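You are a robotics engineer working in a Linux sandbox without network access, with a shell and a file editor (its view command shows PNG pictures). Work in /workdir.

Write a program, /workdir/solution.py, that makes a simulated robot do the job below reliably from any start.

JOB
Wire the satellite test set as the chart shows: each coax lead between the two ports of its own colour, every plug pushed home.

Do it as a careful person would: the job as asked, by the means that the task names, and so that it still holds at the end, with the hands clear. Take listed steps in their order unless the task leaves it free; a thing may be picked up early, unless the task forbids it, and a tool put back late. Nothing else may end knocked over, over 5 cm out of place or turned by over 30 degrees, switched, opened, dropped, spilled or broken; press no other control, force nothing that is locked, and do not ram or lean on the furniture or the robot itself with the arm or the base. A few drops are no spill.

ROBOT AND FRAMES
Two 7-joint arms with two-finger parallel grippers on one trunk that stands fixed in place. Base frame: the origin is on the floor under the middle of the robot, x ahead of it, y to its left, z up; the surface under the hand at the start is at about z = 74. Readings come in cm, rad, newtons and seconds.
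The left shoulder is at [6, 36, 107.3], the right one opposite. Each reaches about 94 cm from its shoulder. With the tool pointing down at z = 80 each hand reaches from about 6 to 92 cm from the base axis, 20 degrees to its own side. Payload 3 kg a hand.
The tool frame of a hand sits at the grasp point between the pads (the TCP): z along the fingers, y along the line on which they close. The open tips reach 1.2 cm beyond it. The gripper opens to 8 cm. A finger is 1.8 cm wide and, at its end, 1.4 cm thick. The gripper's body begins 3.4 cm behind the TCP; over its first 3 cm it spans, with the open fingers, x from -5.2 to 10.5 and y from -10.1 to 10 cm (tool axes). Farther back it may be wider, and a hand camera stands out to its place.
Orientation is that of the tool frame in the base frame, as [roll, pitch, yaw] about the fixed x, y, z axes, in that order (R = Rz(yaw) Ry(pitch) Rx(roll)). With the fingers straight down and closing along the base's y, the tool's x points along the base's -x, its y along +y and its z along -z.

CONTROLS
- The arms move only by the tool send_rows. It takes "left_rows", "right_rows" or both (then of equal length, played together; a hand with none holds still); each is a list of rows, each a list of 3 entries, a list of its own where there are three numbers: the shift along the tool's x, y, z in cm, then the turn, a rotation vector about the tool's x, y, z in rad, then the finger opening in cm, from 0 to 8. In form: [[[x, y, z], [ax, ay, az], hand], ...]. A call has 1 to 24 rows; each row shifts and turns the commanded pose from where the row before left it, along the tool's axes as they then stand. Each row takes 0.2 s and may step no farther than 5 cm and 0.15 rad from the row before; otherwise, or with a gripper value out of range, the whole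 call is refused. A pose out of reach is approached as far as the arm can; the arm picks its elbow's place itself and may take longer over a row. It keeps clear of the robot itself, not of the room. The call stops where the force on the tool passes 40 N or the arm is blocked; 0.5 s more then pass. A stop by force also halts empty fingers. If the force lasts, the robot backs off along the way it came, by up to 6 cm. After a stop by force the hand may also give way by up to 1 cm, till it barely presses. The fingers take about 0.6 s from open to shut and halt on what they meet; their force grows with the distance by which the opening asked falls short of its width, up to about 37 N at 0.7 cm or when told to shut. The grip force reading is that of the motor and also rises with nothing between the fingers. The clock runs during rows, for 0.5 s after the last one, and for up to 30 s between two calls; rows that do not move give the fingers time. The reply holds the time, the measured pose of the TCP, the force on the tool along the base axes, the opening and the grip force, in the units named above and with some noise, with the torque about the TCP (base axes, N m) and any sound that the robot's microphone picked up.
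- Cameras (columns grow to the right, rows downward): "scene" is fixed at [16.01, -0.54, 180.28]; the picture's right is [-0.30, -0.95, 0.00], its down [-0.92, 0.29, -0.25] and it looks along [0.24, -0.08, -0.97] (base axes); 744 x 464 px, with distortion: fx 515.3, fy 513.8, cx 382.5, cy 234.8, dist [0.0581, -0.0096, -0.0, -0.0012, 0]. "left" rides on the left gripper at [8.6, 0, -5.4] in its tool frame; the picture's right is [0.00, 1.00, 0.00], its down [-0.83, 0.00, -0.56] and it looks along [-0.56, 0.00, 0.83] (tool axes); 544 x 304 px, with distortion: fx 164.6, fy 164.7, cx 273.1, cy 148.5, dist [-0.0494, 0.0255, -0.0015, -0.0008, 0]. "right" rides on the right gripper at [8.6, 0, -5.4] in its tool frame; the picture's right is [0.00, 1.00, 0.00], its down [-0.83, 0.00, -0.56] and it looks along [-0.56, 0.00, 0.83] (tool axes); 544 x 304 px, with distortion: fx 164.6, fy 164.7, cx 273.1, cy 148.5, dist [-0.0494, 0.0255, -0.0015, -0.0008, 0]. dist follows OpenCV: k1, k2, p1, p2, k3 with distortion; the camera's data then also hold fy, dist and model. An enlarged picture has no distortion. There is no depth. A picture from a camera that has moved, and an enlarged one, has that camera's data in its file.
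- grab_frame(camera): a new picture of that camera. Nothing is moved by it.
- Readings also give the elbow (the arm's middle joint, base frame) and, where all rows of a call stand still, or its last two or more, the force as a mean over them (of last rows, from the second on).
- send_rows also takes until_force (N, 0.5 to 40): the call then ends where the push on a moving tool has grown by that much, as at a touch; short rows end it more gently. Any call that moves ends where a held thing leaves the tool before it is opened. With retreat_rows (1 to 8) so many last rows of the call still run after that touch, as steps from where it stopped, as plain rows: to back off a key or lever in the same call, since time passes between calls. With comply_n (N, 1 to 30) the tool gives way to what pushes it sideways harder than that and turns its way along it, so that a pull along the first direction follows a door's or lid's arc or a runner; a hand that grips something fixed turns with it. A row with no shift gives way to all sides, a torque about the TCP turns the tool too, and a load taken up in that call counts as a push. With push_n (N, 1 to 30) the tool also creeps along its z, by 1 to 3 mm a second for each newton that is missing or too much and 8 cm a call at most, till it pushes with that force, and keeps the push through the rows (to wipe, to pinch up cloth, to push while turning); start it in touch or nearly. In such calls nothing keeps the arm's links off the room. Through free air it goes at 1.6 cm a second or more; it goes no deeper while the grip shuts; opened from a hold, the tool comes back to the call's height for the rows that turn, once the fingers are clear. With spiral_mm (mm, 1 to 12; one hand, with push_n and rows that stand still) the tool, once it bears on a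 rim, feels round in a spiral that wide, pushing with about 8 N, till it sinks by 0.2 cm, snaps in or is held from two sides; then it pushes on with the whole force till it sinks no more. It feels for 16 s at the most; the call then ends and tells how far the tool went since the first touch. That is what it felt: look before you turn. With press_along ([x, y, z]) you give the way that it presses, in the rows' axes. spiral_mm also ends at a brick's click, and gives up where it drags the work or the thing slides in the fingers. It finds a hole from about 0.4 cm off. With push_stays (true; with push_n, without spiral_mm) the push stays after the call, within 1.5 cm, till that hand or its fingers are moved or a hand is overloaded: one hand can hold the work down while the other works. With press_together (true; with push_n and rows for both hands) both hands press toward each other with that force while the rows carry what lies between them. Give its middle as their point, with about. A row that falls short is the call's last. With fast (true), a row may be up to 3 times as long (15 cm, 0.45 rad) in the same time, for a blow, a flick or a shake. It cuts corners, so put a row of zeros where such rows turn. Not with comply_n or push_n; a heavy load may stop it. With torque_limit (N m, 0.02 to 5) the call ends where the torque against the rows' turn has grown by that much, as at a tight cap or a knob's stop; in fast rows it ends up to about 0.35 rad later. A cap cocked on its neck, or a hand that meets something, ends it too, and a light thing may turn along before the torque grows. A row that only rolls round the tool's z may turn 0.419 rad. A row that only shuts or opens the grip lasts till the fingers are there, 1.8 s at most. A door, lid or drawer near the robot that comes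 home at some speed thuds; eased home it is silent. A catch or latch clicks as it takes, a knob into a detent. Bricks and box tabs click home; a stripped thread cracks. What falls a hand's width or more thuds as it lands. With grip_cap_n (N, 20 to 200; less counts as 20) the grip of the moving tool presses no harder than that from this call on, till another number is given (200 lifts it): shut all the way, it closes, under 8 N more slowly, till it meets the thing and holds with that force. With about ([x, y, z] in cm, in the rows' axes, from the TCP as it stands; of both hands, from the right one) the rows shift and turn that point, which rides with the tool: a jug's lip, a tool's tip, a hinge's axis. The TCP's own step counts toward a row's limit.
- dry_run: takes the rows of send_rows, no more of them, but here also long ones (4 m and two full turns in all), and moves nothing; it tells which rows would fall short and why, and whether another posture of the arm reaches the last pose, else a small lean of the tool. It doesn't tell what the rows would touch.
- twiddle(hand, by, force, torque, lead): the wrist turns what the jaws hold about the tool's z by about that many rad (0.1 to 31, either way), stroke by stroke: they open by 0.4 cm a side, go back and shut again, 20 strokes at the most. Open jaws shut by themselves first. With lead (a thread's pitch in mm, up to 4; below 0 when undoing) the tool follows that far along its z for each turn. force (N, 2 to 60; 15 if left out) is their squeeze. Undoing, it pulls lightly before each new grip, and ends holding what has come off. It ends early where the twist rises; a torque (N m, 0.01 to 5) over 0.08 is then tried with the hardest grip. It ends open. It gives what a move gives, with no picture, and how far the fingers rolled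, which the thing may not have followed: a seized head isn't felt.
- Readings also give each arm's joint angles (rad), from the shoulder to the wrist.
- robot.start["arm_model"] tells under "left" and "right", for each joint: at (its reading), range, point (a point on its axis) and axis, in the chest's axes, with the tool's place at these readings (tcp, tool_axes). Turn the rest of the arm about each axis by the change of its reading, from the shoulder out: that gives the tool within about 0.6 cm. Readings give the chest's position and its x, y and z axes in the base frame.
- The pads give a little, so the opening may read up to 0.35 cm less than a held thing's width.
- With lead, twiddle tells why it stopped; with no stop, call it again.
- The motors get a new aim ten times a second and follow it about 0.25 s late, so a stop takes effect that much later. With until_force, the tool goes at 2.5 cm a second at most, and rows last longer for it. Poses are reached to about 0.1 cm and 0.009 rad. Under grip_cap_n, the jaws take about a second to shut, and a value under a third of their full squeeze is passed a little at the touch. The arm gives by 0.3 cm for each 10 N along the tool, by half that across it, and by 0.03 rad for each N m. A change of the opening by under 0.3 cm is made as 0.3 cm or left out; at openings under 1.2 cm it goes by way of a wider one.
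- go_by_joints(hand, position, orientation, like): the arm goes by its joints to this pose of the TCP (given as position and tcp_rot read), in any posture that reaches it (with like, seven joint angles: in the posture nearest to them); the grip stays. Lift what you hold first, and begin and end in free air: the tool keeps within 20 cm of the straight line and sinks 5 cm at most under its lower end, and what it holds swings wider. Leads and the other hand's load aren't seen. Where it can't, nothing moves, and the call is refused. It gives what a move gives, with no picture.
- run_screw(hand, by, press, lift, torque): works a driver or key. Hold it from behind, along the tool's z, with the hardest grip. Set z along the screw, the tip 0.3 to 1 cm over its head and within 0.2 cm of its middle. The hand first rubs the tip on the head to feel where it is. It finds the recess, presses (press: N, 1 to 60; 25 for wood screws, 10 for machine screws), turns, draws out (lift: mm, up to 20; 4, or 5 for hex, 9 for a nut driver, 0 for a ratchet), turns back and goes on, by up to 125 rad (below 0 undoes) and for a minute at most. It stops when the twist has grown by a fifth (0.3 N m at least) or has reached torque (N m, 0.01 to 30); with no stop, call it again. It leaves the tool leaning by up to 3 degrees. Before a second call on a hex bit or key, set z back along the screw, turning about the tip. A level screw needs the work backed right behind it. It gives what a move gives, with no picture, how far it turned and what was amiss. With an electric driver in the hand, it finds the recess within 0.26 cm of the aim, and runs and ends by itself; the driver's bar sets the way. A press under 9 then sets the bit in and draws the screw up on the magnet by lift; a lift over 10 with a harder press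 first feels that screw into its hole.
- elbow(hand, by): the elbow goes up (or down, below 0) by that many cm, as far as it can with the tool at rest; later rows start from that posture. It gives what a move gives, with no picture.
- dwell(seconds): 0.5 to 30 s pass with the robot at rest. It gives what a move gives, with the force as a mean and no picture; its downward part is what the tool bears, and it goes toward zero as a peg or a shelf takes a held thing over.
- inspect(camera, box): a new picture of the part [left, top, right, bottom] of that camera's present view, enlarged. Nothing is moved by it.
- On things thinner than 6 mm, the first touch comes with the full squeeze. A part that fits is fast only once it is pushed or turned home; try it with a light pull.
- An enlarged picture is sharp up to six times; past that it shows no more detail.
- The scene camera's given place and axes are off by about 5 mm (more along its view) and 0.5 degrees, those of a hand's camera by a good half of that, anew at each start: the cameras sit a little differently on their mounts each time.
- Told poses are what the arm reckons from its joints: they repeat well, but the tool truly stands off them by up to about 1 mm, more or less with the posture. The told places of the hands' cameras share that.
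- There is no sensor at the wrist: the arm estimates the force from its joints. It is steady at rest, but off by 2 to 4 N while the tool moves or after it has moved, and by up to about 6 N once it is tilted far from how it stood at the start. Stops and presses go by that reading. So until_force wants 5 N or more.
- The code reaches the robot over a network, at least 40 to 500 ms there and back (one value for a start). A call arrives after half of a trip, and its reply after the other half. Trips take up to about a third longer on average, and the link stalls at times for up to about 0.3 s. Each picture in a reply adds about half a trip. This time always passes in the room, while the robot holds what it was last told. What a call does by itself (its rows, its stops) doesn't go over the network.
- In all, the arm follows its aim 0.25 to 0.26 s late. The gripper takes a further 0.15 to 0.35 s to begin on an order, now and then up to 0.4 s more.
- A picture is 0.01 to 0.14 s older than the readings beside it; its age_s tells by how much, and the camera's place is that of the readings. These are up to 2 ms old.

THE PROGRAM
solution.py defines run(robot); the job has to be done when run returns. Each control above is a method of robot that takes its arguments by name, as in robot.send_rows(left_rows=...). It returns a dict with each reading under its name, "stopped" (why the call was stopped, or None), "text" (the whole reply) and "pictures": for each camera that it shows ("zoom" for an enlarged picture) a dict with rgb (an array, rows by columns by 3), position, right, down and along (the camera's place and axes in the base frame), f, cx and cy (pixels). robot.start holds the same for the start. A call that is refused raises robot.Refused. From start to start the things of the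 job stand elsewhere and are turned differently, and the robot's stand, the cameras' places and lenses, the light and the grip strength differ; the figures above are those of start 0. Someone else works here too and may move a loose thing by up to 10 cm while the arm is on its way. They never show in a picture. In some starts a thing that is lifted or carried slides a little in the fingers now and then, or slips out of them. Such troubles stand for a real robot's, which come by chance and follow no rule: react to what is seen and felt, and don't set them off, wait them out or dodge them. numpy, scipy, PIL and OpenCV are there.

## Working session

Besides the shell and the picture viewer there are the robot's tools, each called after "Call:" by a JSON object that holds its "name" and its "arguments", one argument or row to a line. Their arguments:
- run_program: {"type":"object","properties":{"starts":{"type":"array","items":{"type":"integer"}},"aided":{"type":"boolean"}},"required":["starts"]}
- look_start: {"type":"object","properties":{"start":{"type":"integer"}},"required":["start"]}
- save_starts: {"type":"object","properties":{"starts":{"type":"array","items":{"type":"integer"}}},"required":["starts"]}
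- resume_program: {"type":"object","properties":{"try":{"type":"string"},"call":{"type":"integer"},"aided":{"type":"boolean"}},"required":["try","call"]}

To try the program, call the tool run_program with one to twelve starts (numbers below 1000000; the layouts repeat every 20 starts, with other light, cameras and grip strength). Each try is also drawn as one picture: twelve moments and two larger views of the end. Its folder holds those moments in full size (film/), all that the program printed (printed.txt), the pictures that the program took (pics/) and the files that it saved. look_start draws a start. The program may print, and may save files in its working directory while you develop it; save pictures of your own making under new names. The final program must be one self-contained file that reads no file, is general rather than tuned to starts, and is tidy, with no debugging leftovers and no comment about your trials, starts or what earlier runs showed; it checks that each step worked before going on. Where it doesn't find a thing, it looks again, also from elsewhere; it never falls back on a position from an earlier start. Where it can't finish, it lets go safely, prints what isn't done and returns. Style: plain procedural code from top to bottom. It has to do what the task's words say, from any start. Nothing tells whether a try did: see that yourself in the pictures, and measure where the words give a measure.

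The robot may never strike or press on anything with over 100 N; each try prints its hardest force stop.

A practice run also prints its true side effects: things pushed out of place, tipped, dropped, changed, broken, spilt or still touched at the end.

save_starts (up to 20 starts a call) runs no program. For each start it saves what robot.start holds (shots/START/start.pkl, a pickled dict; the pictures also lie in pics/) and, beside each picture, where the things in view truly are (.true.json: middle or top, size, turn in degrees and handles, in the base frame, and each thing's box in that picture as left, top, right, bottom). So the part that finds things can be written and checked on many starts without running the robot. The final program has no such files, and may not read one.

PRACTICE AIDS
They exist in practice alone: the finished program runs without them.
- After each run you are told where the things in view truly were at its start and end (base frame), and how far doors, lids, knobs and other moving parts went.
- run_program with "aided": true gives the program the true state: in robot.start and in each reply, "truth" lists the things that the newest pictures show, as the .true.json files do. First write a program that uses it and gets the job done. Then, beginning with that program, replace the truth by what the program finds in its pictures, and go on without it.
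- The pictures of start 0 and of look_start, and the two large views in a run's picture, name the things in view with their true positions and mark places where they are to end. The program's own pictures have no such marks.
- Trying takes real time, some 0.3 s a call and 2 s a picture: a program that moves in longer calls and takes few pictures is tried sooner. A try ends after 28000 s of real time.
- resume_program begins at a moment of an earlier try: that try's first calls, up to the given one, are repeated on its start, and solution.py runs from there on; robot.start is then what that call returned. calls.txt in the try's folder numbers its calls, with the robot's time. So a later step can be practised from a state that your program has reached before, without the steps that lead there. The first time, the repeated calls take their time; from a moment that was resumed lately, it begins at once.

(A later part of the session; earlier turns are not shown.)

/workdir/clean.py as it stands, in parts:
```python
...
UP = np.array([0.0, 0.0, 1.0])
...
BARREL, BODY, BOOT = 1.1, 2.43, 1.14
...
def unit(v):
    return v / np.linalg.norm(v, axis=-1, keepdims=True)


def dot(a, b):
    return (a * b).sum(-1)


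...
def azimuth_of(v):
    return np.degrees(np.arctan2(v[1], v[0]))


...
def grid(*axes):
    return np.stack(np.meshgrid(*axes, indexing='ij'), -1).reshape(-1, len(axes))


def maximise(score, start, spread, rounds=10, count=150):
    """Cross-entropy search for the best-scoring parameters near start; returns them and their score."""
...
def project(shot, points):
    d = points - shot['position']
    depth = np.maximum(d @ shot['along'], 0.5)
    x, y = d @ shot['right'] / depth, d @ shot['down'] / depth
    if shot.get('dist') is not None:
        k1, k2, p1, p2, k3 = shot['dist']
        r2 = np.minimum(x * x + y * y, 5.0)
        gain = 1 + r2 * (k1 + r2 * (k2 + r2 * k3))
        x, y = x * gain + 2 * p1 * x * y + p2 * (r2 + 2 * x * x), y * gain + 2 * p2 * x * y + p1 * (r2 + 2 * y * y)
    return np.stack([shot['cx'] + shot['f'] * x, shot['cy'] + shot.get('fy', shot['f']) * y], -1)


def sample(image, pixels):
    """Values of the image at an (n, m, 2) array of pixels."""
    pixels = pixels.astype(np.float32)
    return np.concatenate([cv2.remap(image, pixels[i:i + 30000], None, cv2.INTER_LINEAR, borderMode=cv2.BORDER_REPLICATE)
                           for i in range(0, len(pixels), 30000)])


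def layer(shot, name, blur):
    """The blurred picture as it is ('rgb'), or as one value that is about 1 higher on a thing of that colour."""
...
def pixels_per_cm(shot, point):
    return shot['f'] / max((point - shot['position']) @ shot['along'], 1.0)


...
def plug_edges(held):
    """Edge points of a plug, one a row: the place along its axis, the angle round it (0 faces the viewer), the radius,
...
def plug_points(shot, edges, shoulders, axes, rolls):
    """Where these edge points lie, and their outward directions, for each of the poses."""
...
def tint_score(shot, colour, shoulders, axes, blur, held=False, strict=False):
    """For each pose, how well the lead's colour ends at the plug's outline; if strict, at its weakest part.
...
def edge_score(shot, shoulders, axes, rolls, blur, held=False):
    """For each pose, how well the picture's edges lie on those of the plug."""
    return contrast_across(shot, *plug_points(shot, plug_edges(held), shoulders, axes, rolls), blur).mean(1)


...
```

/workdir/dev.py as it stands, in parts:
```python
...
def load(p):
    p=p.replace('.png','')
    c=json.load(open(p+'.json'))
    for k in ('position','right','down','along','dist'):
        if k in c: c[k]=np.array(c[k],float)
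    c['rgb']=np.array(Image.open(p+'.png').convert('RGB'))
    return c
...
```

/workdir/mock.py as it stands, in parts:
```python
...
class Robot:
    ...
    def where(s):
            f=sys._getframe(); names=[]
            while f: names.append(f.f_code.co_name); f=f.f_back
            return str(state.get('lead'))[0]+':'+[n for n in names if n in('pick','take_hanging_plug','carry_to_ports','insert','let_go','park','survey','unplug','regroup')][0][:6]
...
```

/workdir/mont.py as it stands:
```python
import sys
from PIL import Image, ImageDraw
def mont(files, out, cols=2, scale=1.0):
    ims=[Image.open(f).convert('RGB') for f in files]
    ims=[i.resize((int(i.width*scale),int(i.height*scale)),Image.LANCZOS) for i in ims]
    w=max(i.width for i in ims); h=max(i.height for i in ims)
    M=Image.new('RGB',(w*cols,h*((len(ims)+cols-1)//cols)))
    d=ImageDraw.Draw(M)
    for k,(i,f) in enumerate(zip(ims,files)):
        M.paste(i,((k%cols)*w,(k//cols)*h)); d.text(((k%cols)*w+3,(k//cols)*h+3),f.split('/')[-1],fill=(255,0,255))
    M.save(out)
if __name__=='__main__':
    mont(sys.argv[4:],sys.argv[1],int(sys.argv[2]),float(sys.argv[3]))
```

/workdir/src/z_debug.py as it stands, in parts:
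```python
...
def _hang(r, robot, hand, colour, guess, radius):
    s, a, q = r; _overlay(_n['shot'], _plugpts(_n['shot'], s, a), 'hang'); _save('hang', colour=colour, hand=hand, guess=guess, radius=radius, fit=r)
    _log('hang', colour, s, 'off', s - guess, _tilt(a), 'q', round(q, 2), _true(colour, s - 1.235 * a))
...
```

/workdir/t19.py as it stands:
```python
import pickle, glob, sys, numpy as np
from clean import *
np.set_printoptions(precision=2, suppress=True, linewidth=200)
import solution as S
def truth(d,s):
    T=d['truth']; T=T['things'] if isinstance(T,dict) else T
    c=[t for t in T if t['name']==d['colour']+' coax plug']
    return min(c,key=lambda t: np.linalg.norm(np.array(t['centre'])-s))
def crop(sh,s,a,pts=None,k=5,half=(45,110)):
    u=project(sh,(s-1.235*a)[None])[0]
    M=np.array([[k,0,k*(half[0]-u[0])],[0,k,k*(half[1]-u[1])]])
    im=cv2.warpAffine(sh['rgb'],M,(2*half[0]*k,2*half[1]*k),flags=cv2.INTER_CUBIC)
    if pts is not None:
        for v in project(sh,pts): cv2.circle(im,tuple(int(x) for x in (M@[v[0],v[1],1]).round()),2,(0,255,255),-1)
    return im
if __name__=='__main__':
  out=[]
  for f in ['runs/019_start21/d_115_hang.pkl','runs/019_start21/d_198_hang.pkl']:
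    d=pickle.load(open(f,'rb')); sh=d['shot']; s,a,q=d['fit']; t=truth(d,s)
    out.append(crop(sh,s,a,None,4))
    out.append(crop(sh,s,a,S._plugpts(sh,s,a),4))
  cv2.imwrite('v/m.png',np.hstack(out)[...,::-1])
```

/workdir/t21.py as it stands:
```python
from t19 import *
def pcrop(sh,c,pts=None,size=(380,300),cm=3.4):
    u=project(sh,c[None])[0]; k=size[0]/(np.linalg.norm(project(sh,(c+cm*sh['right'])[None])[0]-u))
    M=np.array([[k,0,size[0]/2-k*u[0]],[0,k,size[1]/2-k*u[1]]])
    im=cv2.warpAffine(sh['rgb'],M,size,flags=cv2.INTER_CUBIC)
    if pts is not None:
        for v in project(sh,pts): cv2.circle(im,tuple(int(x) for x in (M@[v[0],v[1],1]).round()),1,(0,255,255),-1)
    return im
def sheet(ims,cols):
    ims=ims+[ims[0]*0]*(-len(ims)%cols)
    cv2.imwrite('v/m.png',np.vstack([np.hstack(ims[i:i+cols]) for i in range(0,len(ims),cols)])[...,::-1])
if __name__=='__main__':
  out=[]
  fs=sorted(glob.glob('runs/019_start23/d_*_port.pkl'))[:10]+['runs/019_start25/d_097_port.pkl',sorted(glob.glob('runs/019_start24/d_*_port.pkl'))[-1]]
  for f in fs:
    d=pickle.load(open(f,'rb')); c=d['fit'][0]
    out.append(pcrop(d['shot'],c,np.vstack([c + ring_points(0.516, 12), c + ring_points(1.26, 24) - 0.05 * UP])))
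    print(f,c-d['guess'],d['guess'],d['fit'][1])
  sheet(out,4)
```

```bash
cd /workdir && ls runs/*/d_*_hang.pkl | wc -l && cat > t24.py <<'E'
from t21 import *
import time
def slant_field(shot, blur):
    if ('slant', blur) not in shot:
        r, g, b = cv2.split(np.log(layer(shot, 'rgb', blur) + 14))
        image = cv2.merge([(r + g + b) / 3, 1.5 * (r - g), 1.5 * (g - b)])
        gx, gy = [cv2.Sobel(image, -1, *o) * blur / 8 for o in ((1, 0), (0, 1))]
        xx, yy, xy = dot(gx, gx), dot(gy, gy), dot(gx, gy)
        shot['slant', blur] = cv2.merge([xx - yy, 2 * xy]) / (xx + yy + EPS ** 2)[..., None]
    return shot['slant', blur]
EPS=0.03
def outline_score(shot, shoulders, axes, blur, detail=False):
    edges = plug_edges(False)
    edges = edges[abs(edges[:, 1]) != 22]
    points, outward = plug_points(shot, edges, shoulders, axes, np.zeros(len(axes)))
    at = project(shot, points)
    x, y = np.moveaxis(unit(project(shot, points + 0.02 * outward) - at + 1e-9), -1, 0)
    match = dot(sample(slant_field(shot, blur), at), np.stack([x * x - y * y, 2 * x * y], -1))
    part = np.where(edges[:, 4] != 0, 0, edges[:, 5] * (1 + (edges[:, 0] < -BODY)))
    parts = np.array([match[:, part == k].mean(1) for k in (0, 1, -1, 2, -2)])
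    if detail: return parts
    return (parts.mean(0) + parts.min(0)) / 2
def hanging(shot, colour, guess, radius, tilts=np.arange(-0.6, 0.61, 0.15)):
    view = unit(guess - shot['position'])
    toward = unit(view * [1, 1, 0])
    across = np.cross(toward, UP)
    steps = np.arange(-radius, radius + 0.1, 0.2)
    rays = guess + 1.2 * UP + grid(steps, steps) @ [across, np.cross(across, view)] - shot['position']
    axes = unit(-UP + grid(tilts) * across)
    fits = []
    blur = max(0.7, round(0.1 * pixels_per_cm(shot, guess), 1))
    for scale in 1 + np.linspace(-1, 1, 3) * radius / 2 / np.linalg.norm(guess - shot['position']):
        middles = shot['position'] + scale * rays
        M, A = np.repeat(middles, len(axes), 0), np.tile(axes, (len(middles), 1))
        sc = outline_score(shot, M + BODY / 2 * A, A, blur)
        i = sc.argmax()
        fits.append((M[i] + BODY / 2 * A[i], A[i], sc[i]))
    return max(fits, key=lambda fit: fit[2])
def cases():
    for f in sorted(glob.glob('runs/*/d_*_hang.pkl')):
        d=pickle.load(open(f,'rb'))
        if not d['truth']: continue
        t=truth(d,d['guess']); c=np.array(t['centre']); sh=d['shot']
        u=project(sh,c[None])[0]
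        if not (0<u[0]<544 and 20<u[1]<290) or np.linalg.norm(c-1.2*UP-d['guess'])>d['radius']*0.8 or d['radius']>8: continue
        yield f,d,t,c
if __name__=='__main__':
  for f,d,t,c in cases():
    sh=d['shot']; view=unit(c-sh['position']); across=unit(np.cross(view,UP)); B=np.array([across,np.cross(across,view),view])
    t0=time.time(); s,a,q=hanging(sh,d['colour'],d['guess'],min(d['radius'],5)); t0=time.time()-t0
    s0,a0,q0=d['fit']
    print(f[5:21],d['colour'][:3],t['tilt'],'old',B@(s0-1.235*a0-c),'%.2f'%q0,'new',B@(s-1.235*a-c),'%.2f %.1fs'%(q,t0))
E
OMP_NUM_THREADS=1 timeout 570 python t24.py
```

```text
171
012_start0/d_019 red 2 old [-0.03  0.01  0.62] 0.75 new [-0.12  0.07 -0.45] 0.43 6.7s
012_start0/d_021 red 2 old [-0.03  0.04  0.2 ] 0.74 new [0.01 0.06 0.64] 0.47 0.5s
012_start0/d_063 bla 8 old [ 0.76 -0.14 -0.42] 0.65 new [ 0.59 -0.29 -1.52] 0.26 4.3s
014_start0/d_020 red 3 old [ 0.    0.01 -0.03] 0.69 new [ 0.04 -0.02  0.72] 0.47 3.4s
014_start0/d_022 red 3 old [ 0.01 -0.03 -0.04] 0.70 new [-0.04 -0.01  0.07] 0.44 1.1s
015_start0/d_020 red 1 old [ 0.1  -0.    0.07] 0.69 new [ 0.13 -0.08 -0.02] 0.52 2.9s
015_start0/d_022 red 1 old [ 0.07 -0.   -0.09] 0.70 new [ 0.09 -0.03  0.11] 0.53 1.6s
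015_start0/d_057 bla 2 old [-0.01 -0.04 -0.04] 0.73 new [-0.03 -0.02  0.54] 0.50 4.4s
015_start0/d_059 bla 2 old [ 0.   -0.08 -0.34] 0.68 new [-0.05 -0.05 -0.03] 0.55 1.1s
016_start2/d_020 red 3 old [-0.04 -0.07 -0.11] 0.77 new [-0.23 -0.22  1.05] 0.38 3.5s
016_start2/d_022 red 3 old [-0.1  -0.04 -0.04] 0.72 new [-0.09 -0.06 -0.18] 0.54 1.5s
016_start2/d_057 bla 3 old [-0.02 -0.03 -0.05] 0.77 new [-0.04  0.03  0.17] 0.44 4.6s
016_start2/d_059 bla 3 old [-0.04 -0.07 -0.01] 0.74 new [ 0.   -0.04 -0.04] 0.46 1.1s
017_start22/d_02 red 5 old [-0.7  -0.18 -0.68] 0.40 new [-0.64 -0.18  0.13] 0.49 3.4s
017_start22/d_02 red 2 old [ 0.05 -0.07  0.04] 0.63 new [-0.02 -0.18  0.37] 0.48 1.0s
017_start22/d_07 bla 3 old [ 0.02 -0.01  0.11] 0.62 new [ 0.11 -0.08  1.48] 0.43 3.5s
017_start22/d_07 bla 3 old [ 0.09 -0.04  0.06] 0.67 new [ 0.05 -0.05  0.15] 0.54 1.1s
017_start22/d_11 yel 3 old [ 0.04 -0.04 -0.05] 0.69 new [-0.06 -0.   -0.41] 0.47 3.4s
017_start22/d_11 yel 3 old [ 0.04 -0.03 -0.06] 0.67 new [ 0.05 -0.06  0.02] 0.59 1.1s
017_start22/d_15 gre 2 old [-0.02 -0.07  0.03] 0.68 new [-0.04 -0.17  0.45] 0.52 1.1s
017_start22/d_15 gre 2 old [0.01 0.02 0.08] 0.69 new [ 0.03  0.03 -0.11] 0.53 1.0s
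017_start22/d_19 whi 3 old [-0.33 -2.41 -2.21] 0.28 new [-0.    0.07 -1.04] 0.37 4.7s
017_start22/d_20 whi 3 old [-0.34 -2.39 -2.14] 0.30 new [-0.    0.07 -1.04] 0.34 3.5s
017_start22/d_21 whi 3 old [-0.35 -2.44 -1.78] 0.30 new [-0.    0.06 -1.04] 0.36 3.6s
017_start22/d_22 whi 3 old [-0.35 -2.37 -2.3 ] 0.28 new [-0.    0.07 -1.04] 0.33 3.3s
017_start22/d_24 whi 3 old [-0.38 -2.45 -1.89] 0.27 new [-0.    0.07 -1.03] 0.35 3.4s
017_start22/d_25 whi 3 old [-0.37 -2.44 -1.93] 0.28 new [-0.    0.07 -1.03] 0.35 2.7s
017_start22/d_26 whi 3 old [-0.41 -2.47 -1.64] 0.27 new [ 0.    0.06 -1.03] 0.33 3.4s
017_start22/d_27 whi 3 old [-0.36 -3.    0.88] 0.25 new [-0.    0.07 -1.04] 0.35 3.6s
018_start22/d_19 whi 3 old [ 0.11 -0.12 -0.5 ] 0.53 new [ 0.03 -0.08 -1.39] 0.42 4.6s
018_start22/d_20 whi 3 old [ 0.09 -0.05 -0.39] 0.59 new [ 0.16 -0.11 -0.5 ] 0.45 1.3s
019_start21/d_02 red 2 old [-0.12 -0.04 -0.45] 0.66 new [-0.1  -0.08 -0.01] 0.55 4.3s
019_start21/d_02 red 2 old [-0.09 -0.07 -0.4 ] 0.65 new [-0.18 -0.05 -0.42] 0.47 1.1s
019_start21/d_07 bla 2 old [-0.05 -0.05 -0.49] 0.68 new [-0.11  0.07 -1.43] 0.35 3.7s
019_start21/d_07 bla 2 old [-0.07 -0.04 -0.39] 0.69 new [-0.1  -0.05 -0.48] 0.49 1.0s
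019_start21/d_11 yel 2 old [-0.04 -0.05 -0.02] 0.61 new [-0.03 -0.07  0.35] 0.52 4.0s
019_start21/d_11 yel 2 old [-0.02 -0.1  -0.31] 0.62 new [-0.01 -0.09  0.05] 0.54 1.1s
019_start21/d_15 gre 4 old [-0.08 -0.07 -0.36] 0.69 new [-0.01 -0.02 -1.28] 0.46 4.5s
019_start21/d_15 gre 4 old [-0.05 -0.06 -0.05] 0.72 new [-0.14 -0.09 -0.29] 0.50 1.1s
019_start21/d_19 whi 2 old [-0.12 -0.03 -1.21] 0.65 new [-0.01  0.04 -0.54] 0.35 3.2s
019_start21/d_19 whi 2 old [-0.14 -0.05 -1.08] 0.67 new [-0.19 -0.01 -1.26] 0.42 1.7s
019_start21/d_20 whi 3 old [-0.07 -0.02 -1.44] 0.64 new [-0.    0.02 -0.97] 0.46 5.2s
019_start21/d_21 whi 3 old [-0.1  -0.04 -1.  ] 0.68 new [-0.17  0.05 -1.51] 0.36 1.1s
019_start21/d_21 whi 3 old [-0.1  -0.03 -0.98] 0.67 new [-0.06 -0.04 -1.05] 0.48 1.1s
019_start21/d_22 whi 4 old [-0.07 -0.06 -1.37] 0.65 new [-0.17 -0.11 -1.34] 0.39 5.2s
019_start21/d_22 whi 4 old [-0.07 -0.03 -0.8 ] 0.68 new [-0.17  0.01 -1.44] 0.37 1.0s
019_start21/d_22 whi 4 old [-0.08 -0.04 -0.89] 0.67 new [-0.03 -0.05 -0.82] 0.50 1.2s
019_start23/d_02 red 3 old [-0.07  0.03 -0.06] 0.61 new [-0.07 -0.    0.11] 0.49 4.4s
019_start23/d_02 red 3 old [-0.1   0.    0.08] 0.63 new [-0.14  0.01 -0.  ] 0.45 1.0s
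019_start23/d_06 bla 1 old [-0.05  0.02 -0.12] 0.63 new [ 0.02  0.09 -1.44] 0.39 3.0s
019_start23/d_06 bla 1 old [-0.06  0.07 -0.  ] 0.66 new [-0.08 -0.   -0.09] 0.50 1.5s
019_start23/d_10 yel 3 old [-0.14 -0.04 -0.31] 0.61 new [-0.16 -0.07  0.48] 0.46 4.4s
019_start23/d_10 yel 3 old [-0.18  0.01 -0.21] 0.64 new [-0.07 -0.05 -0.26] 0.49 1.0s
019_start23/d_14 gre 5 old [ 0.38  0.47 -0.89] 0.44 new [ 0.29  0.42 -2.85] 0.43 2.9s
019_start23/d_14 gre 7 old [-0.19 -0.04  0.13] 0.67 new [-0.16 -0.01 -0.91] 0.40 1.4s
019_start23/d_14 gre 4 old [-0.03  0.01 -0.29] 0.59 new [-0.06 -0.39  3.25] 0.45 1.3s
019_start23/d_15 gre 4 old [ 0.    0.04 -0.07] 0.68 new [-0.07 -0.02 -0.26] 0.51 1.1s
019_start23/d_18 whi 2 old [-0.17 -0.07 -0.76] 0.47 new [-0.15 -0.17 -1.04] 0.35 4.3s
019_start23/d_19 whi 2 old [-0.19 -0.06 -0.65] 0.69 new [-0.08 -0.04 -0.82] 0.40 1.0s
019_start23/d_24 whi 30 old [-0.15 -0.13 -0.26] 0.48 new [-0.49 -1.38  0.29] 0.25 3.0s
019_start23/d_24 whi 30 old [0.36 1.21 0.39] 0.19 new [-0.43 -1.22  0.49] 0.30 1.1s
019_start23/d_24 whi 30 old [-0.19 -0.02 -0.08] 0.27 new [-0.64 -1.22  0.49] 0.32 1.3s
019_start23/d_24 whi 30 old [-0.17 -0.02 -0.25] 0.21 new [-0.64 -1.22  0.49] 0.32 1.2s
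019_start23/d_25 whi 30 old [0.17 1.71 4.28] 0.22 new [-0.64 -1.22  0.49] 0.31 1.4s
019_start23/d_25 whi 30 old [-0.19 -0.02 -0.14] 0.30 new [-0.64 -1.22  0.49] 0.33 1.1s
019_start23/d_25 whi 30 old [-0.18 -0.02 -0.23] 0.22 new [-0.64 -1.22  0.49] 0.32 1.1s
019_start23/d_25 whi 30 old [-0.19 -0.01 -0.06] 0.26 new [-0.64 -1.22  0.49] 0.32 1.1s
019_start23/d_25 whi 30 old [-0.18 -0.02 -0.17] 0.24 new [-0.64 -1.22  0.49] 0.31 1.0s
019_start23/d_26 whi 30 old [-0.17 -0.08 -0.47] 0.33 new [-0.41 -1.29  0.73] 0.31 4.8s
019_start23/d_27 whi 30 old [0.23 1.61 5.92] 0.40 new [-0.41 -1.29  0.73] 0.27 3.4s
019_start23/d_29 whi 30 old [-0.13 -0.14 -0.38] 0.31 new [-0.48 -4.07  2.93] 0.26 3.0s
019_start23/d_29 whi 30 old [0.79 2.4  9.11] 0.40 new [-0.48 -4.07  2.93] 0.24 4.6s
019_start23/d_32 whi 30 old [-0.18 -0.15 -0.46] 0.31 new [-0.48 -4.07  2.94] 0.24 3.4s
019_start23/d_33 whi 30 old [-0.17 -0.15 -1.07] 0.29 new [-0.48 -4.07  2.94] 0.21 2.8s
019_start24/d_02 red 3 old [ 0.11 -0.01  0.06] 0.66 new [ 0.05 -0.03 -1.28] 0.44 4.3s
019_start24/d_02 red 3 old [ 0.1   0.01 -0.12] 0.67 new [ 0.06 -0.04  0.14] 0.52 1.0s
019_start24/d_06 bla 2 old [ 0.11  0.03 -0.24] 0.68 new [ 0.1  -0.09  0.07] 0.39 3.0s
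019_start24/d_06 bla 2 old [ 0.07  0.03 -0.18] 0.69 new [ 0.05  0.01 -0.19] 0.51 1.5s
019_start24/d_11 yel 2 old [ 0.03 -0.19 -0.56] 0.62 new [ 0.12 -0.13 -0.83] 0.47 4.1s
019_start24/d_12 yel 2 old [-0.05 -0.14 -0.54] 0.64 new [-0.1  -0.17 -0.59] 0.53 1.6s
019_start24/d_15 gre 3 old [ 0.06  0.04 -0.13] 0.71 new [ 0.14  0.02 -1.04] 0.47 4.1s
019_start24/d_16 gre 3 old [ 0.04  0.06 -0.2 ] 0.72 new [ 0.02  0.02 -0.03] 0.55 1.2s
019_start24/d_20 whi 3 old [-0.04 -0.15 -1.48] 0.51 new [ 0.01 -0.08 -0.97] 0.41 4.3s
019_start24/d_20 whi 3 old [-0.03 -0.08 -0.86] 0.59 new [-0.11 -0.12 -0.02] 0.37 1.1s
019_start24/d_20 whi 3 old [-0.01 -0.12 -0.51] 0.60 new [-0.02 -0.09 -0.88] 0.49 1.0s
019_start24/d_20 whi 3 old [-0.01 -0.1  -0.91] 0.60 new [-0.   -0.15 -0.46] 0.50 1.0s
019_start24/d_20 whi 3 old [-0.01 -0.12 -0.46] 0.58 new [-0.   -0.11 -0.94] 0.47 1.0s
019_start24/d_21 whi 3 old [-0.02 -0.12 -0.51] 0.60 new [ 0.   -0.15 -0.39] 0.50 1.0s
019_start25/d_02 red 2 old [ 0.06  0.01 -0.25] 0.64 new [ 0.07 -0.08 -0.51] 0.54 4.7s
019_start25/d_02 red 2 old [-0.01 -0.03 -0.04] 0.66 new [ 0.01 -0.01 -0.18] 0.47 0.9s
019_start25/d_07 bla 1 old [ 0.01  0.   -0.07] 0.67 new [-0.03  0.   -1.43] 0.44 3.4s
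019_start25/d_08 bla 1 old [-0.01 -0.02  0.01] 0.70 new [-0.03 -0.02 -0.01] 0.47 1.5s
019_start25/d_14 yel 3 old [ 0.11 -0.08 -0.11] 0.63 new [ 0.06 -0.15 -1.17] 0.43 4.1s
019_start25/d_14 yel 3 old [ 0.13 -0.1  -0.07] 0.60 new [ 0.13 -0.11 -0.04] 0.60 1.3s
019_start25/d_18 gre 4 old [ 0.05 -0.   -0.03] 0.69 new [ 0.04 -0.01 -1.44] 0.45 4.2s
019_start25/d_18 gre 4 old [ 0.02 -0.06  0.04] 0.72 new [-0.   -0.04  0.06] 0.44 1.0s
019_start25/d_22 whi 2 old [ 0.35  2.29 -1.83] 0.23 new [ 0.17 -0.01  0.11] 0.43 3.5s
019_start25/d_22 whi 2 old [ 0.43  2.41 -0.56] 0.23 new [ 0.17 -0.01  0.11] 0.46 3.7s
019_start25/d_25 whi 3 old [0.27 0.32 3.31] 0.20 new [ 0.13 -0.09 -0.45] 0.37 3.3s
019_start25/d_25 whi 3 old [ 7.04  1.28 -3.92] 0.24 new [ 0.13 -0.09 -0.45] 0.37 3.9s
019_start25/d_28 whi 4 old [ 0.13 -0.04 -0.96] 0.38 new [ 0.26 -0.03 -0.23] 0.41 3.3s
019_start25/d_28 whi 3 old [ 0.23 -3.37 -3.89] 0.30 new [ 0.22  0.02 -0.51] 0.44 2.6s
```

```bash
cd /workdir && python mont.py v/m.png 2 1.3 runs/019_start23/o_243_hang.png runs/019_start23/o_247_hang.png runs/019_start23/film/08* runs/019_start23/o_296_hang.png; python -c "
from PIL import Image
import glob
print(glob.glob('/workdir/runs/019_start23/film/*'), Image.open('/workdir/v/m.png').size)"
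```

```text
['/workdir/runs/019_start23/film/07_277s.png', '/workdir/runs/019_start23/film/03_106s.png', '/workdir/runs/019_start23/film/02_63s.png', '/workdir/runs/019_start23/film/09_479s.png', '/workdir/runs/019_start23/film/00_0s.png', '/workdir/runs/019_start23/film/06_221s.png', '/workdir/runs/019_start23/film/08_348s.png', '/workdir/runs/019_start23/film/01_29s.png', '/workdir/runs/019_start23/film/04_140s.png', '/workdir/runs/019_start23/film/05_173s.png', '/workdir/runs/019_start23/film/11_738s.png', '/workdir/runs/019_start23/film/10_597s.png'] (1664, 1040)
```

View /workdir/v/m.png

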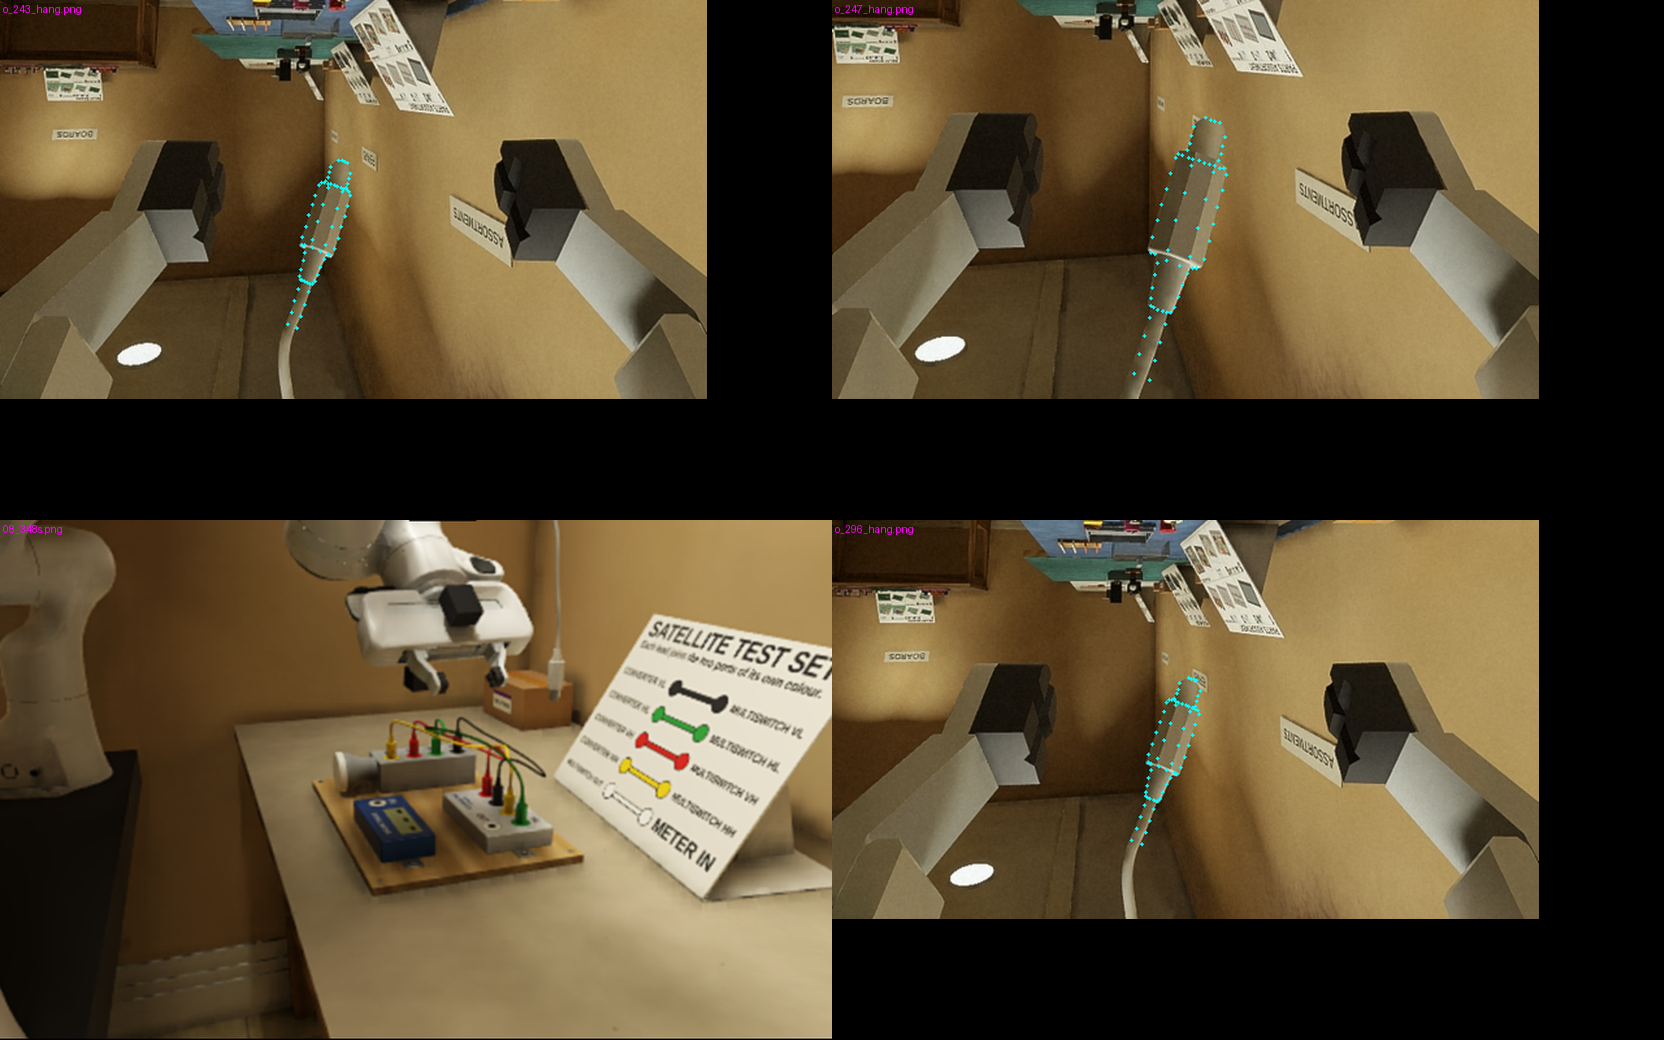

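```bash
cd /workdir && cat > t25.py <<'E'
from t24 import *
import t24
def hanging(shot, guess, radius, CAND=3):
    view = unit(guess - shot['position'])
    toward = unit(view * [1, 1, 0])
    across = np.cross(toward, UP)
    steps = np.arange(-radius, radius + 0.1, 0.25)
    rays = guess + grid(steps, steps) @ [across, np.cross(across, view)] - shot['position']
    axes = unit(-UP + grid(np.linspace(-0.6, 0.6, 7)) * across)
    scale = pixels_per_cm(shot, guess)
    blur = lambda cm: max(0.7, round(cm * scale, 1))
    fits = []
    basis = np.array([across, np.cross(across, view), view])
    def poses(x):
        axes = unit(-UP + x[:, 3:5] @ [across, toward])
        return guess + x[:, :3] @ basis + BODY / 2 * axes, axes
    dist = np.linalg.norm(guess - shot['position'])
    for depth in np.linspace(-1, 1, 3) * radius / 2:
        X = grid(steps, steps, [depth], np.linspace(-0.6, 0.6, 7), [0]); X[:, :2] *= 1 + depth / dist
        sc = outline_score(shot, *poses(X), blur(0.12)) - 0.1 * X[:, 3] ** 2
        for _ in range(CAND):
            x = X[sc.argmax()]
            sc[np.linalg.norm(X[:, :2] - x[:2], axis=1) < 0.8] = -1
            fits.append(maximise(lambda x: outline_score(shot, *poses(x), blur(0.07)) - 0.1 * (x[:, 3:5] ** 2).sum(1), x, [0.12, 0.25, 1.0, 0.1, 0.3], 8, 100))
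    x, q = max(fits, key=lambda fit: fit[1])
    s, a = poses(x[None])
    qs = sorted([f[1] for f in fits if np.linalg.norm(f[0][:2]/(1+f[0][2]/dist) - x[:2]/(1+x[2]/dist)) > 0.8])
    y = np.r_[x, 0]
    for b, share in ((0.04, 1), (0.02, 0.4)):
        y, e = maximise(lambda x: edge_score(shot, *poses(x), x[:, 5], blur(b)), y, share * np.array([0.04, 0.06, 0.4, 0.03, 0.12, 25]))
    s2, a2 = poses(y[None])
    return (s[0], a[0], q), (s2[0], a2[0], e), qs[-1] if qs else 0
if __name__=='__main__':
  R=[]
  for k,(f,d,t,c) in enumerate(cases()):
    if k%2!=int(sys.argv[1]): continue
    sh=d['shot']; view=unit(c-sh['position']); across=unit(np.cross(view,UP)); B=np.array([across,np.cross(across,view),view])
    t0=time.time(); A,E,q2=hanging(sh,d['guess']+1.2*UP,min(d['radius'],5)); t0=time.time()-t0
    s0,a0,q0=d['fit']; tl=lambda a: np.degrees(np.arccos(-a[2]))
    print(f[5:22],d['colour'][:3],t['tilt'],'old %.2f'%(B@(s0-1.235*a0-c))[2],'new',B@(A[0]-1.235*A[1]-c),'%.0f q%.2f/%.2f'%(tl(A[1]),A[2],q2),B@(E[0]-1.235*E[1]-c),'%.0f %.2f %.1fs'%(tl(E[1]),E[2],t0))
E
(OMP_NUM_THREADS=1 timeout 570 python t25.py 0 > /tmp/a0 &  OMP_NUM_THREADS=1 timeout 570 python t25.py 1 > /tmp/a1; wait); sort /tmp/a0 /tmp/a1 | awk '$2=="whi" || NR%4==0' | cut -c5-
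```

```text
start0/d_020_ red 3 old -0.03 new [-0.   -0.02  0.74] 4 q0.60/0.33 [ 0.    0.01 -0.09] 5 0.68 3.1s
start0/d_057_ bla 2 old -0.04 new [-0.01 -0.1   0.58] 6 q0.63/0.30 [-0.01 -0.04 -0.  ] 2 0.78 2.4s
start2/d_057_ bla 3 old -0.05 new [-0.04 -0.06  0.31] 2 q0.64/0.36 [-0.01 -0.03 -0.06] 2 0.79 2.0s
start22/d_072 bla 3 old 0.11 new [ 0.03 -0.04 -0.35] 8 q0.61/0.32 [ 0.02 -0.01  0.14] 2 0.46 2.5s
start22/d_156 gre 2 old 0.03 new [ 0.01 -0.11  0.02] 3 q0.69/0.34 [-0.02 -0.07  0.04] 3 0.39 1.1s
start22/d_196 whi 3 old -2.21 new [-0.02  0.01  0.19] 5 q0.63/0.30 [ 0.   -0.02 -0.09] 2 0.64 2.4s
start22/d_207 whi 3 old -2.14 new [-0.03  0.03  0.17] 6 q0.63/0.28 [-0.   -0.01 -0.02] 4 0.62 3.8s
start22/d_218 whi 3 old -1.78 new [ 0.   -0.01  0.25] 4 q0.64/0.30 [ 0.01 -0.02 -0.27] 5 0.65 2.6s
start22/d_229 whi 3 old -2.30 new [-0.02  0.01  0.17] 6 q0.62/0.29 [-0.   -0.03 -0.02] 3 0.64 2.0s
start22/d_240 whi 3 old -1.89 new [-0.01 -0.    0.18] 6 q0.64/0.29 [ 0.02 -0.04 -0.1 ] 2 0.63 1.9s
start22/d_251 whi 3 old -1.93 new [-0.01  0.02  0.13] 7 q0.63/0.31 [ 0.01 -0.03 -0.16] 3 0.64 1.8s
start22/d_262 whi 3 old -1.64 new [-0.01 -0.03  0.27] 3 q0.65/0.30 [-0.01 -0.04 -0.19] 3 0.63 2.4s
start22/d_273 whi 3 old 0.88 new [0.01 0.   0.31] 4 q0.64/0.31 [ 0.01 -0.01 -0.2 ] 3 0.65 1.9s
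start22/d_199 whi 3 old -0.50 new [ 0.09 -0.13 -0.37] 2 q0.58/0.37 [ 0.12 -0.11 -0.27] 2 0.52 1.9s
start22/d_201 whi 3 old -0.39 new [ 0.11 -0.07 -0.33] 3 q0.58/0.31 [ 0.1  -0.05 -0.37] 2 0.50 1.2s
start21/d_021 red 2 old -0.45 new [-0.12 -0.05 -0.4 ] 2 q0.64/0.33 [-0.12 -0.05 -0.48] 3 0.48 2.3s
start21/d_113 yel 2 old -0.02 new [-0.05 -0.1  -0.35] 1 q0.63/0.34 [-0.04 -0.06 -0.04] 4 0.43 2.6s
start21/d_196 whi 2 old -1.21 new [-0.1  -0.05 -1.34] 4 q0.58/0.38 [-0.12 -0.03 -1.25] 3 0.52 2.4s
start21/d_198 whi 2 old -1.08 new [-0.12 -0.05 -1.11] 3 q0.60/0.39 [-0.14 -0.03 -0.87] 2 0.52 1.1s
start21/d_209 whi 3 old -1.44 new [-0.08 -0.04 -0.04] 4 q0.58/0.32 [-0.08  0.   -0.33] 4 0.47 2.4s
start21/d_211 whi 3 old -1.00 new [-0.1  -0.08 -0.23] 3 q0.58/0.38 [-0.1  -0.04 -0.92] 2 0.51 1.1s
start21/d_213 whi 3 old -0.98 new [-0.08 -0.06 -0.75] 1 q0.59/0.37 [-0.1  -0.03 -0.83] 2 0.51 1.1s
start21/d_224 whi 4 old -1.37 new [-0.06 -0.06 -1.49] 5 q0.60/0.35 [-0.06 -0.04 -1.08] 2 0.49 2.3s
start21/d_226 whi 4 old -0.80 new [-0.04 -0.06 -1.11] 3 q0.60/0.37 [-0.07 -0.03 -0.78] 2 0.53 0.9s
start21/d_228 whi 4 old -0.89 new [-0.05 -0.05 -1.03] 3 q0.62/0.36 [-0.08 -0.04 -0.87] 2 0.49 1.1s
start23/d_021 red 3 old -0.06 new [-0.06  0.01 -0.33] 3 q0.60/0.32 [-0.06  0.03 -0.04] 5 0.40 2.3s
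start23/d_103 yel 3 old -0.31 new [-0.11 -0.06 -0.16] 4 q0.65/0.40 [-0.14 -0.04 -0.29] 5 0.46 2.8s
start23/d_149 gre 4 old -0.29 new [-0.11 -0.5   0.95] 20 q0.61/0.24 [-0.08 -0.45  0.54] 20 0.28 1.2s
start23/d_189 whi 2 old -0.76 new [-0.16 -0.1  -1.1 ] 4 q0.56/0.34 [-0.18 -0.08  0.17] 4 0.49 2.4s
start23/d_191 whi 2 old -0.65 new [-0.19 -0.08 -0.95] 5 q0.61/0.32 [-0.2  -0.07 -0.33] 2 0.59 1.1s
start23/d_243 whi 30 old -0.26 new [-0.48 -1.3   1.12] 21 q0.36/0.27 [-0.52 -1.26  1.03] 19 0.31 2.1s
start23/d_245 whi 30 old 0.39 new [-0.04 -0.03 -0.  ] 31 q0.47/0.44 [-0.05 -0.04 -0.11] 30 0.47 1.1s
start23/d_247 whi 30 old -0.08 new [-0.19 -0.06 -0.08] 28 q0.50/0.42 [-0.18 -0.04 -0.23] 30 0.47 1.1s
start23/d_249 whi 30 old -0.25 new [-0.18 -0.08 -0.  ] 27 q0.48/0.42 [-0.18 -0.04 -0.23] 31 0.49 1.0s
start23/d_251 whi 30 old 4.28 new [-0.18 -0.07 -0.01] 27 q0.48/0.41 [-0.18 -0.04 -0.22] 31 0.46 1.0s
start23/d_253 whi 30 old -0.14 new [-0.18 -0.03 -0.25] 23 q0.46/0.42 [-0.18 -0.04 -0.25] 31 0.49 1.1s
start23/d_255 whi 30 old -0.23 new [-0.2  -0.04 -0.35] 23 q0.48/0.41 [-0.18 -0.04 -0.24] 31 0.47 1.2s
start23/d_257 whi 30 old -0.06 new [-0.2  -0.05 -0.14] 29 q0.48/0.43 [-0.18 -0.04 -0.23] 31 0.49 1.1s
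start23/d_259 whi 30 old -0.17 new [-0.18 -0.07 -0.15] 28 q0.49/0.42 [-0.19 -0.04 -0.22] 31 0.47 1.1s
start23/d_268 whi 30 old -0.47 new [-0.4  -1.28  1.25] 16 q0.40/0.29 [-0.4  -1.24  1.34] 19 0.30 3.5s
start23/d_270 whi 30 old 5.92 new [-0.41 -1.28  1.2 ] 17 q0.37/0.25 [-0.38 -1.27  1.26] 17 0.31 2.8s
start23/d_296 whi 30 old -0.38 new [-0.31 -4.59 -1.57] 5 q0.29/0.26 [-0.25 -4.52 -1.74] 3 0.34 2.7s
start23/d_298 whi 30 old 9.11 new [ 0.67 -6.62  3.24] 15 q0.29/0.28 [ 0.66 -6.33  2.58] 18 0.38 2.0s
start23/d_329 whi 30 old -0.46 new [ 0.82 -6.64  3.44] 7 q0.33/0.30 [ 0.81 -6.67  3.66] 5 0.37 2.7s
start23/d_331 whi 30 old -1.07 new [-1.59 -4.56  5.28] 7 q0.30/0.29 [-1.54 -4.7   5.82] 12 0.27 3.0s
start24/d_024 red 3 old -0.12 new [ 0.11 -0.04 -0.27] 3 q0.67/0.39 [ 0.1   0.01 -0.11] 3 0.45 1.0s
start24/d_120 yel 2 old -0.54 new [-0.03 -0.14 -0.31] 3 q0.67/0.40 [-0.05 -0.14 -0.53] 2 0.49 1.1s
start24/d_201 whi 3 old -1.48 new [-0.01 -0.16 -0.31] 3 q0.55/0.30 [-0.03 -0.16 -0.5 ] 3 0.42 2.9s
start24/d_203 whi 3 old -0.86 new [ 0.02 -0.1  -0.32] 3 q0.57/0.39 [-0.03 -0.08 -0.88] 1 0.53 1.1s
start24/d_205 whi 3 old -0.51 new [ 0.03 -0.11 -0.3 ] 4 q0.62/0.40 [-0.01 -0.12 -0.47] 3 0.54 1.1s
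start24/d_207 whi 3 old -0.91 new [ 0.04 -0.12 -0.29] 3 q0.60/0.39 [-0.01 -0.12 -0.52] 2 0.51 1.2s
start24/d_209 whi 3 old -0.46 new [-0.   -0.14 -0.23] 4 q0.60/0.35 [-0.01 -0.12 -0.45] 3 0.51 1.2s
start24/d_211 whi 3 old -0.51 new [ 0.04 -0.12 -0.24] 4 q0.61/0.41 [-0.02 -0.12 -0.52] 2 0.53 1.1s
start25/d_081 bla 1 old 0.01 new [-0.   -0.04 -0.1 ] 3 q0.61/0.36 [-0.01 -0.02  0.05] 4 0.58 1.1s
start25/d_183 gre 4 old 0.04 new [-0.   -0.08 -0.07] 5 q0.66/0.35 [ 0.02 -0.06 -0.01] 6 0.52 1.1s
start25/d_221 whi 2 old -1.83 new [ 0.15 -0.08 -0.03] 2 q0.52/0.32 [ 0.15 -0.06 -0.08] 3 0.42 1.9s
start25/d_223 whi 2 old -0.56 new [ 0.18 -0.05  0.15] 6 q0.53/0.32 [ 0.16 -0.05  0.04] 4 0.43 2.9s
start25/d_254 whi 3 old 3.31 new [ 0.18 -0.01  0.31] 5 q0.54/0.32 [ 0.16 -0.03 -0.04] 5 0.50 3.2s
start25/d_256 whi 3 old -3.92 new [ 0.2  -0.03  0.39] 4 q0.50/0.32 [ 0.18 -0.03 -0.25] 3 0.50 2.0s
start25/d_287 whi 4 old -0.96 new [ 0.13 -0.02 -0.64] 3 q0.52/0.30 [ 0.13 -0.04 -0.97] 5 0.50 2.1s
start25/d_289 whi 3 old -3.89 new [ 0.22 -0.02  0.04] 3 q0.51/0.35 [ 0.17 -0.04 -0.25] 4 0.50 2.5s
```

```bash
cd /workdir && sed -i 's/def hanging(shot, guess, radius, CAND=3):/def hanging(shot, guess, radius, CAND=3, TW=[0]):/; s/np.linspace(-0.6, 0.6, 7), \[0\])/np.linspace(-0.6, 0.6, 7), TW)/; s/- 0.1 \* X\[:, 3\] \*\* 2/- 0.05 * (X[:, 3:5] ** 2).sum(1)/' t25.py && cat > t26.py <<'E'
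from t25 import *
C=[c for c in cases() if c[2]['tilt']>20 and c[1]['radius']>4 or c[0][5:22] in ('019_start25/d_221','019_start25/d_289','019_start23/d_189','017_start22/d_072','019_start23/d_245')]
for eps in map(float,sys.argv[1:]):
  t24.EPS=eps; print('EPS',eps)
  for f,d,t,c in C:
    sh={k:v for k,v in d['shot'].items() if isinstance(k,str)}; view=unit(c-sh['position']); across=unit(np.cross(view,UP)); B=np.array([across,np.cross(across,view),view])
    t0=time.time(); A,E,q2=hanging(sh,d['guess']+1.2*UP,min(d['radius'],5),3,[-0.45,0,0.45]); t0=time.time()-t0
    tl=lambda a: np.degrees(np.arccos(-a[2]))
    print(f[9:22],d['colour'][:3],t['tilt'],'%.0f q%.2f/%.2f'%(tl(A[1]),A[2],q2),B@(E[0]-1.235*E[1]-c),'%.0f %.2f %.1fs'%(tl(E[1]),E[2],t0))
E
(OMP_NUM_THREADS=1 timeout 570 python t26.py 0.03 0.008 > /tmp/a0 &  OMP_NUM_THREADS=1 timeout 570 python t26.py 0.015 > /tmp/a1; wait); cat /tmp/a0 /tmp/a1
```

```text
EPS 0.03
start22/d_072 bla 3 10 q0.61/0.32 [ 0.02 -0.    0.1 ] 3 0.46 10.0s
start23/d_189 whi 2 4 q0.56/0.34 [-0.18 -0.08  0.17] 4 0.49 8.2s
start23/d_243 whi 30 21 q0.36/0.27 [-0.52 -1.26  1.03] 19 0.31 12.1s
start23/d_245 whi 30 30 q0.48/0.44 [-0.05 -0.04 -0.11] 30 0.47 2.9s
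start23/d_268 whi 30 16 q0.40/0.27 [-0.4  -1.24  1.34] 19 0.30 5.4s
start23/d_270 whi 30 19 q0.38/0.25 [-0.38 -1.27  1.26] 16 0.31 6.2s
start23/d_296 whi 30 36 q0.29/0.26 [-0.54 -1.06  1.6 ] 35 0.33 7.3s
start23/d_298 whi 30 37 q0.30/0.27 [-0.56 -1.06  1.92] 34 0.35 9.4s
start23/d_329 whi 30 7 q0.33/0.30 [ 0.81 -6.67  3.66] 5 0.37 14.6s
start23/d_331 whi 30 5 q0.31/0.29 [-1.54 -4.7   5.81] 12 0.27 16.9s
start25/d_221 whi 2 2 q0.52/0.32 [ 0.15 -0.06 -0.08] 3 0.42 6.8s
start25/d_289 whi 3 2 q0.51/0.36 [ 0.17 -0.04 -0.28] 4 0.50 9.9s
EPS 0.008
start22/d_072 bla 3 10 q0.62/0.40 [ 0.02 -0.01  0.12] 3 0.46 12.9s
start23/d_189 whi 2 4 q0.58/0.44 [-0.18 -0.08  0.15] 4 0.49 9.2s
start23/d_243 whi 30 9 q0.40/0.38 [-2.55 -4.91  5.73] 13 0.27 20.6s
start23/d_245 whi 30 19 q0.51/0.40 [-0.51 -1.06  1.38] 26 0.28 4.0s
start23/d_268 whi 30 18 q0.42/0.34 [-0.4  -1.24  1.32] 19 0.30 28.1s
start23/d_270 whi 30 7 q0.37/0.37 [-1.75 -5.28  6.13] 10 0.31 20.4s
start23/d_296 whi 30 6 q0.41/0.32 [-1.66 -4.82  6.14] 6 0.27 9.2s
start23/d_298 whi 30 6 q0.38/0.31 [-1.69 -5.08  7.14] 5 0.29 11.7s
start23/d_329 whi 30 4 q0.39/0.36 [-1.56 -4.83  6.15] 4 0.28 15.3s
start23/d_331 whi 30 4 q0.40/0.29 [-1.55 -4.7   5.81] 12 0.27 12.0s
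start25/d_221 whi 2 2 q0.56/0.42 [ 0.15 -0.06 -0.06] 3 0.42 18.2s
start25/d_289 whi 3 4 q0.55/0.39 [ 0.17 -0.04 -0.27] 4 0.50 22.7s
EPS 0.015
start22/d_072 bla 3 10 q0.62/0.36 [ 0.02 -0.01  0.1 ] 3 0.46 10.3s
start23/d_189 whi 2 4 q0.58/0.41 [-0.18 -0.08  0.18] 4 0.49 7.1s
start23/d_243 whi 30 8 q0.36/0.34 [ 0.33 -6.71  2.85] 10 0.32 11.5s
start23/d_245 whi 30 19 q0.48/0.29 [-0.51 -1.09  1.11] 25 0.28 2.3s
start23/d_268 whi 30 17 q0.41/0.30 [-0.4  -1.24  1.34] 19 0.30 6.9s
start23/d_270 whi 30 20 q0.42/0.30 [-0.34 -1.21  0.51] 12 0.31 6.1s
start23/d_296 whi 30 3 q0.37/0.31 [-1.66 -4.82  6.17] 6 0.27 7.2s
start23/d_298 whi 30 5 q0.34/0.32 [-1.62 -4.79  5.98] 8 0.28 10.0s
start23/d_329 whi 30 6 q0.35/0.33 [-1.42 -4.52  5.24] 6 0.28 12.3s
start23/d_331 whi 30 4 q0.37/0.32 [-1.54 -4.7   5.82] 12 0.27 19.0s
start25/d_221 whi 2 3 q0.55/0.37 [ 0.15 -0.06 -0.04] 3 0.42 6.2s
start25/d_289 whi 3 3 q0.54/0.38 [ 0.17 -0.04 -0.26] 4 0.50 9.1s
```

```bash
cd /workdir && cat > t26.py <<'E'
from t25 import *
out=[]
for f in ['runs/019_start23/d_243_hang.pkl','runs/019_start23/d_296_hang.pkl']:
    d=pickle.load(open(f,'rb')); sh=d['shot']; t=truth(d,d['guess']); c=np.array(t['centre'])+[0.17,0,0]
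    s,a,_=d['fit']; toward=unit((s-sh['position'])*[1,1,0])
    def poses(x):
        ax=unit(a+x[:,3:6]); return c+x[:,:3]+1.235*ax,ax
    x,e=maximise(lambda x: edge_score(sh,*poses(x),x[:,6],0.7),np.zeros(7),[0.1,0.2,0.1,0.1,0.2,0.1,20],20,300)
    s,a=poses(x[None]); print(x,e,np.degrees(np.arccos(-a[0,2])), azimuth_of(a[0]), pixels_per_cm(sh,c))
    for b in (0.7,1,1.3,2.2): print(b,outline_score(sh,s,a,b,True).T, tint_score(sh,'white',s,a,b))
    pts=plug_points(sh,plug_edges(False),s,a,np.zeros(1))[0][0]
    out.append(crop(sh,s[0],a[0],None,5,(35,75))); out.append(crop(sh,s[0],a[0],pts,5,(35,75)))
cv2.imwrite('v/m.png',np.hstack(out)[...,::-1])
E
python t26.py
```

```text
[-0.07  0.37 -0.19  0.05 -0.17 -0.06 -1.51] 0.5189053 31.913222794986225 -47.99651168260721 18.533955927452777
0.7 [[0.39 0.75 0.84 0.85 0.92]] [0.58]
1 [[0.34 0.78 0.87 0.87 0.96]] [0.59]
1.3 [[0.26 0.81 0.87 0.87 0.97]] [0.6]
2.2 [[-0.12  0.86  0.88  0.82  0.93]] [0.63]
[-0.12  0.29 -0.15  0.11 -0.26 -0.13 -2.37] 0.5177749 32.41976603347335 -42.01758140665199 18.668292081961933
0.7 [[0.33 0.79 0.69 0.87 0.9 ]] [0.44]
1 [[0.22 0.79 0.74 0.9  0.95]] [0.46]
1.3 [[0.08 0.76 0.77 0.9  0.96]] [0.49]
2.2 [[-0.26  0.68  0.8   0.83  0.92]] [0.56]
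```

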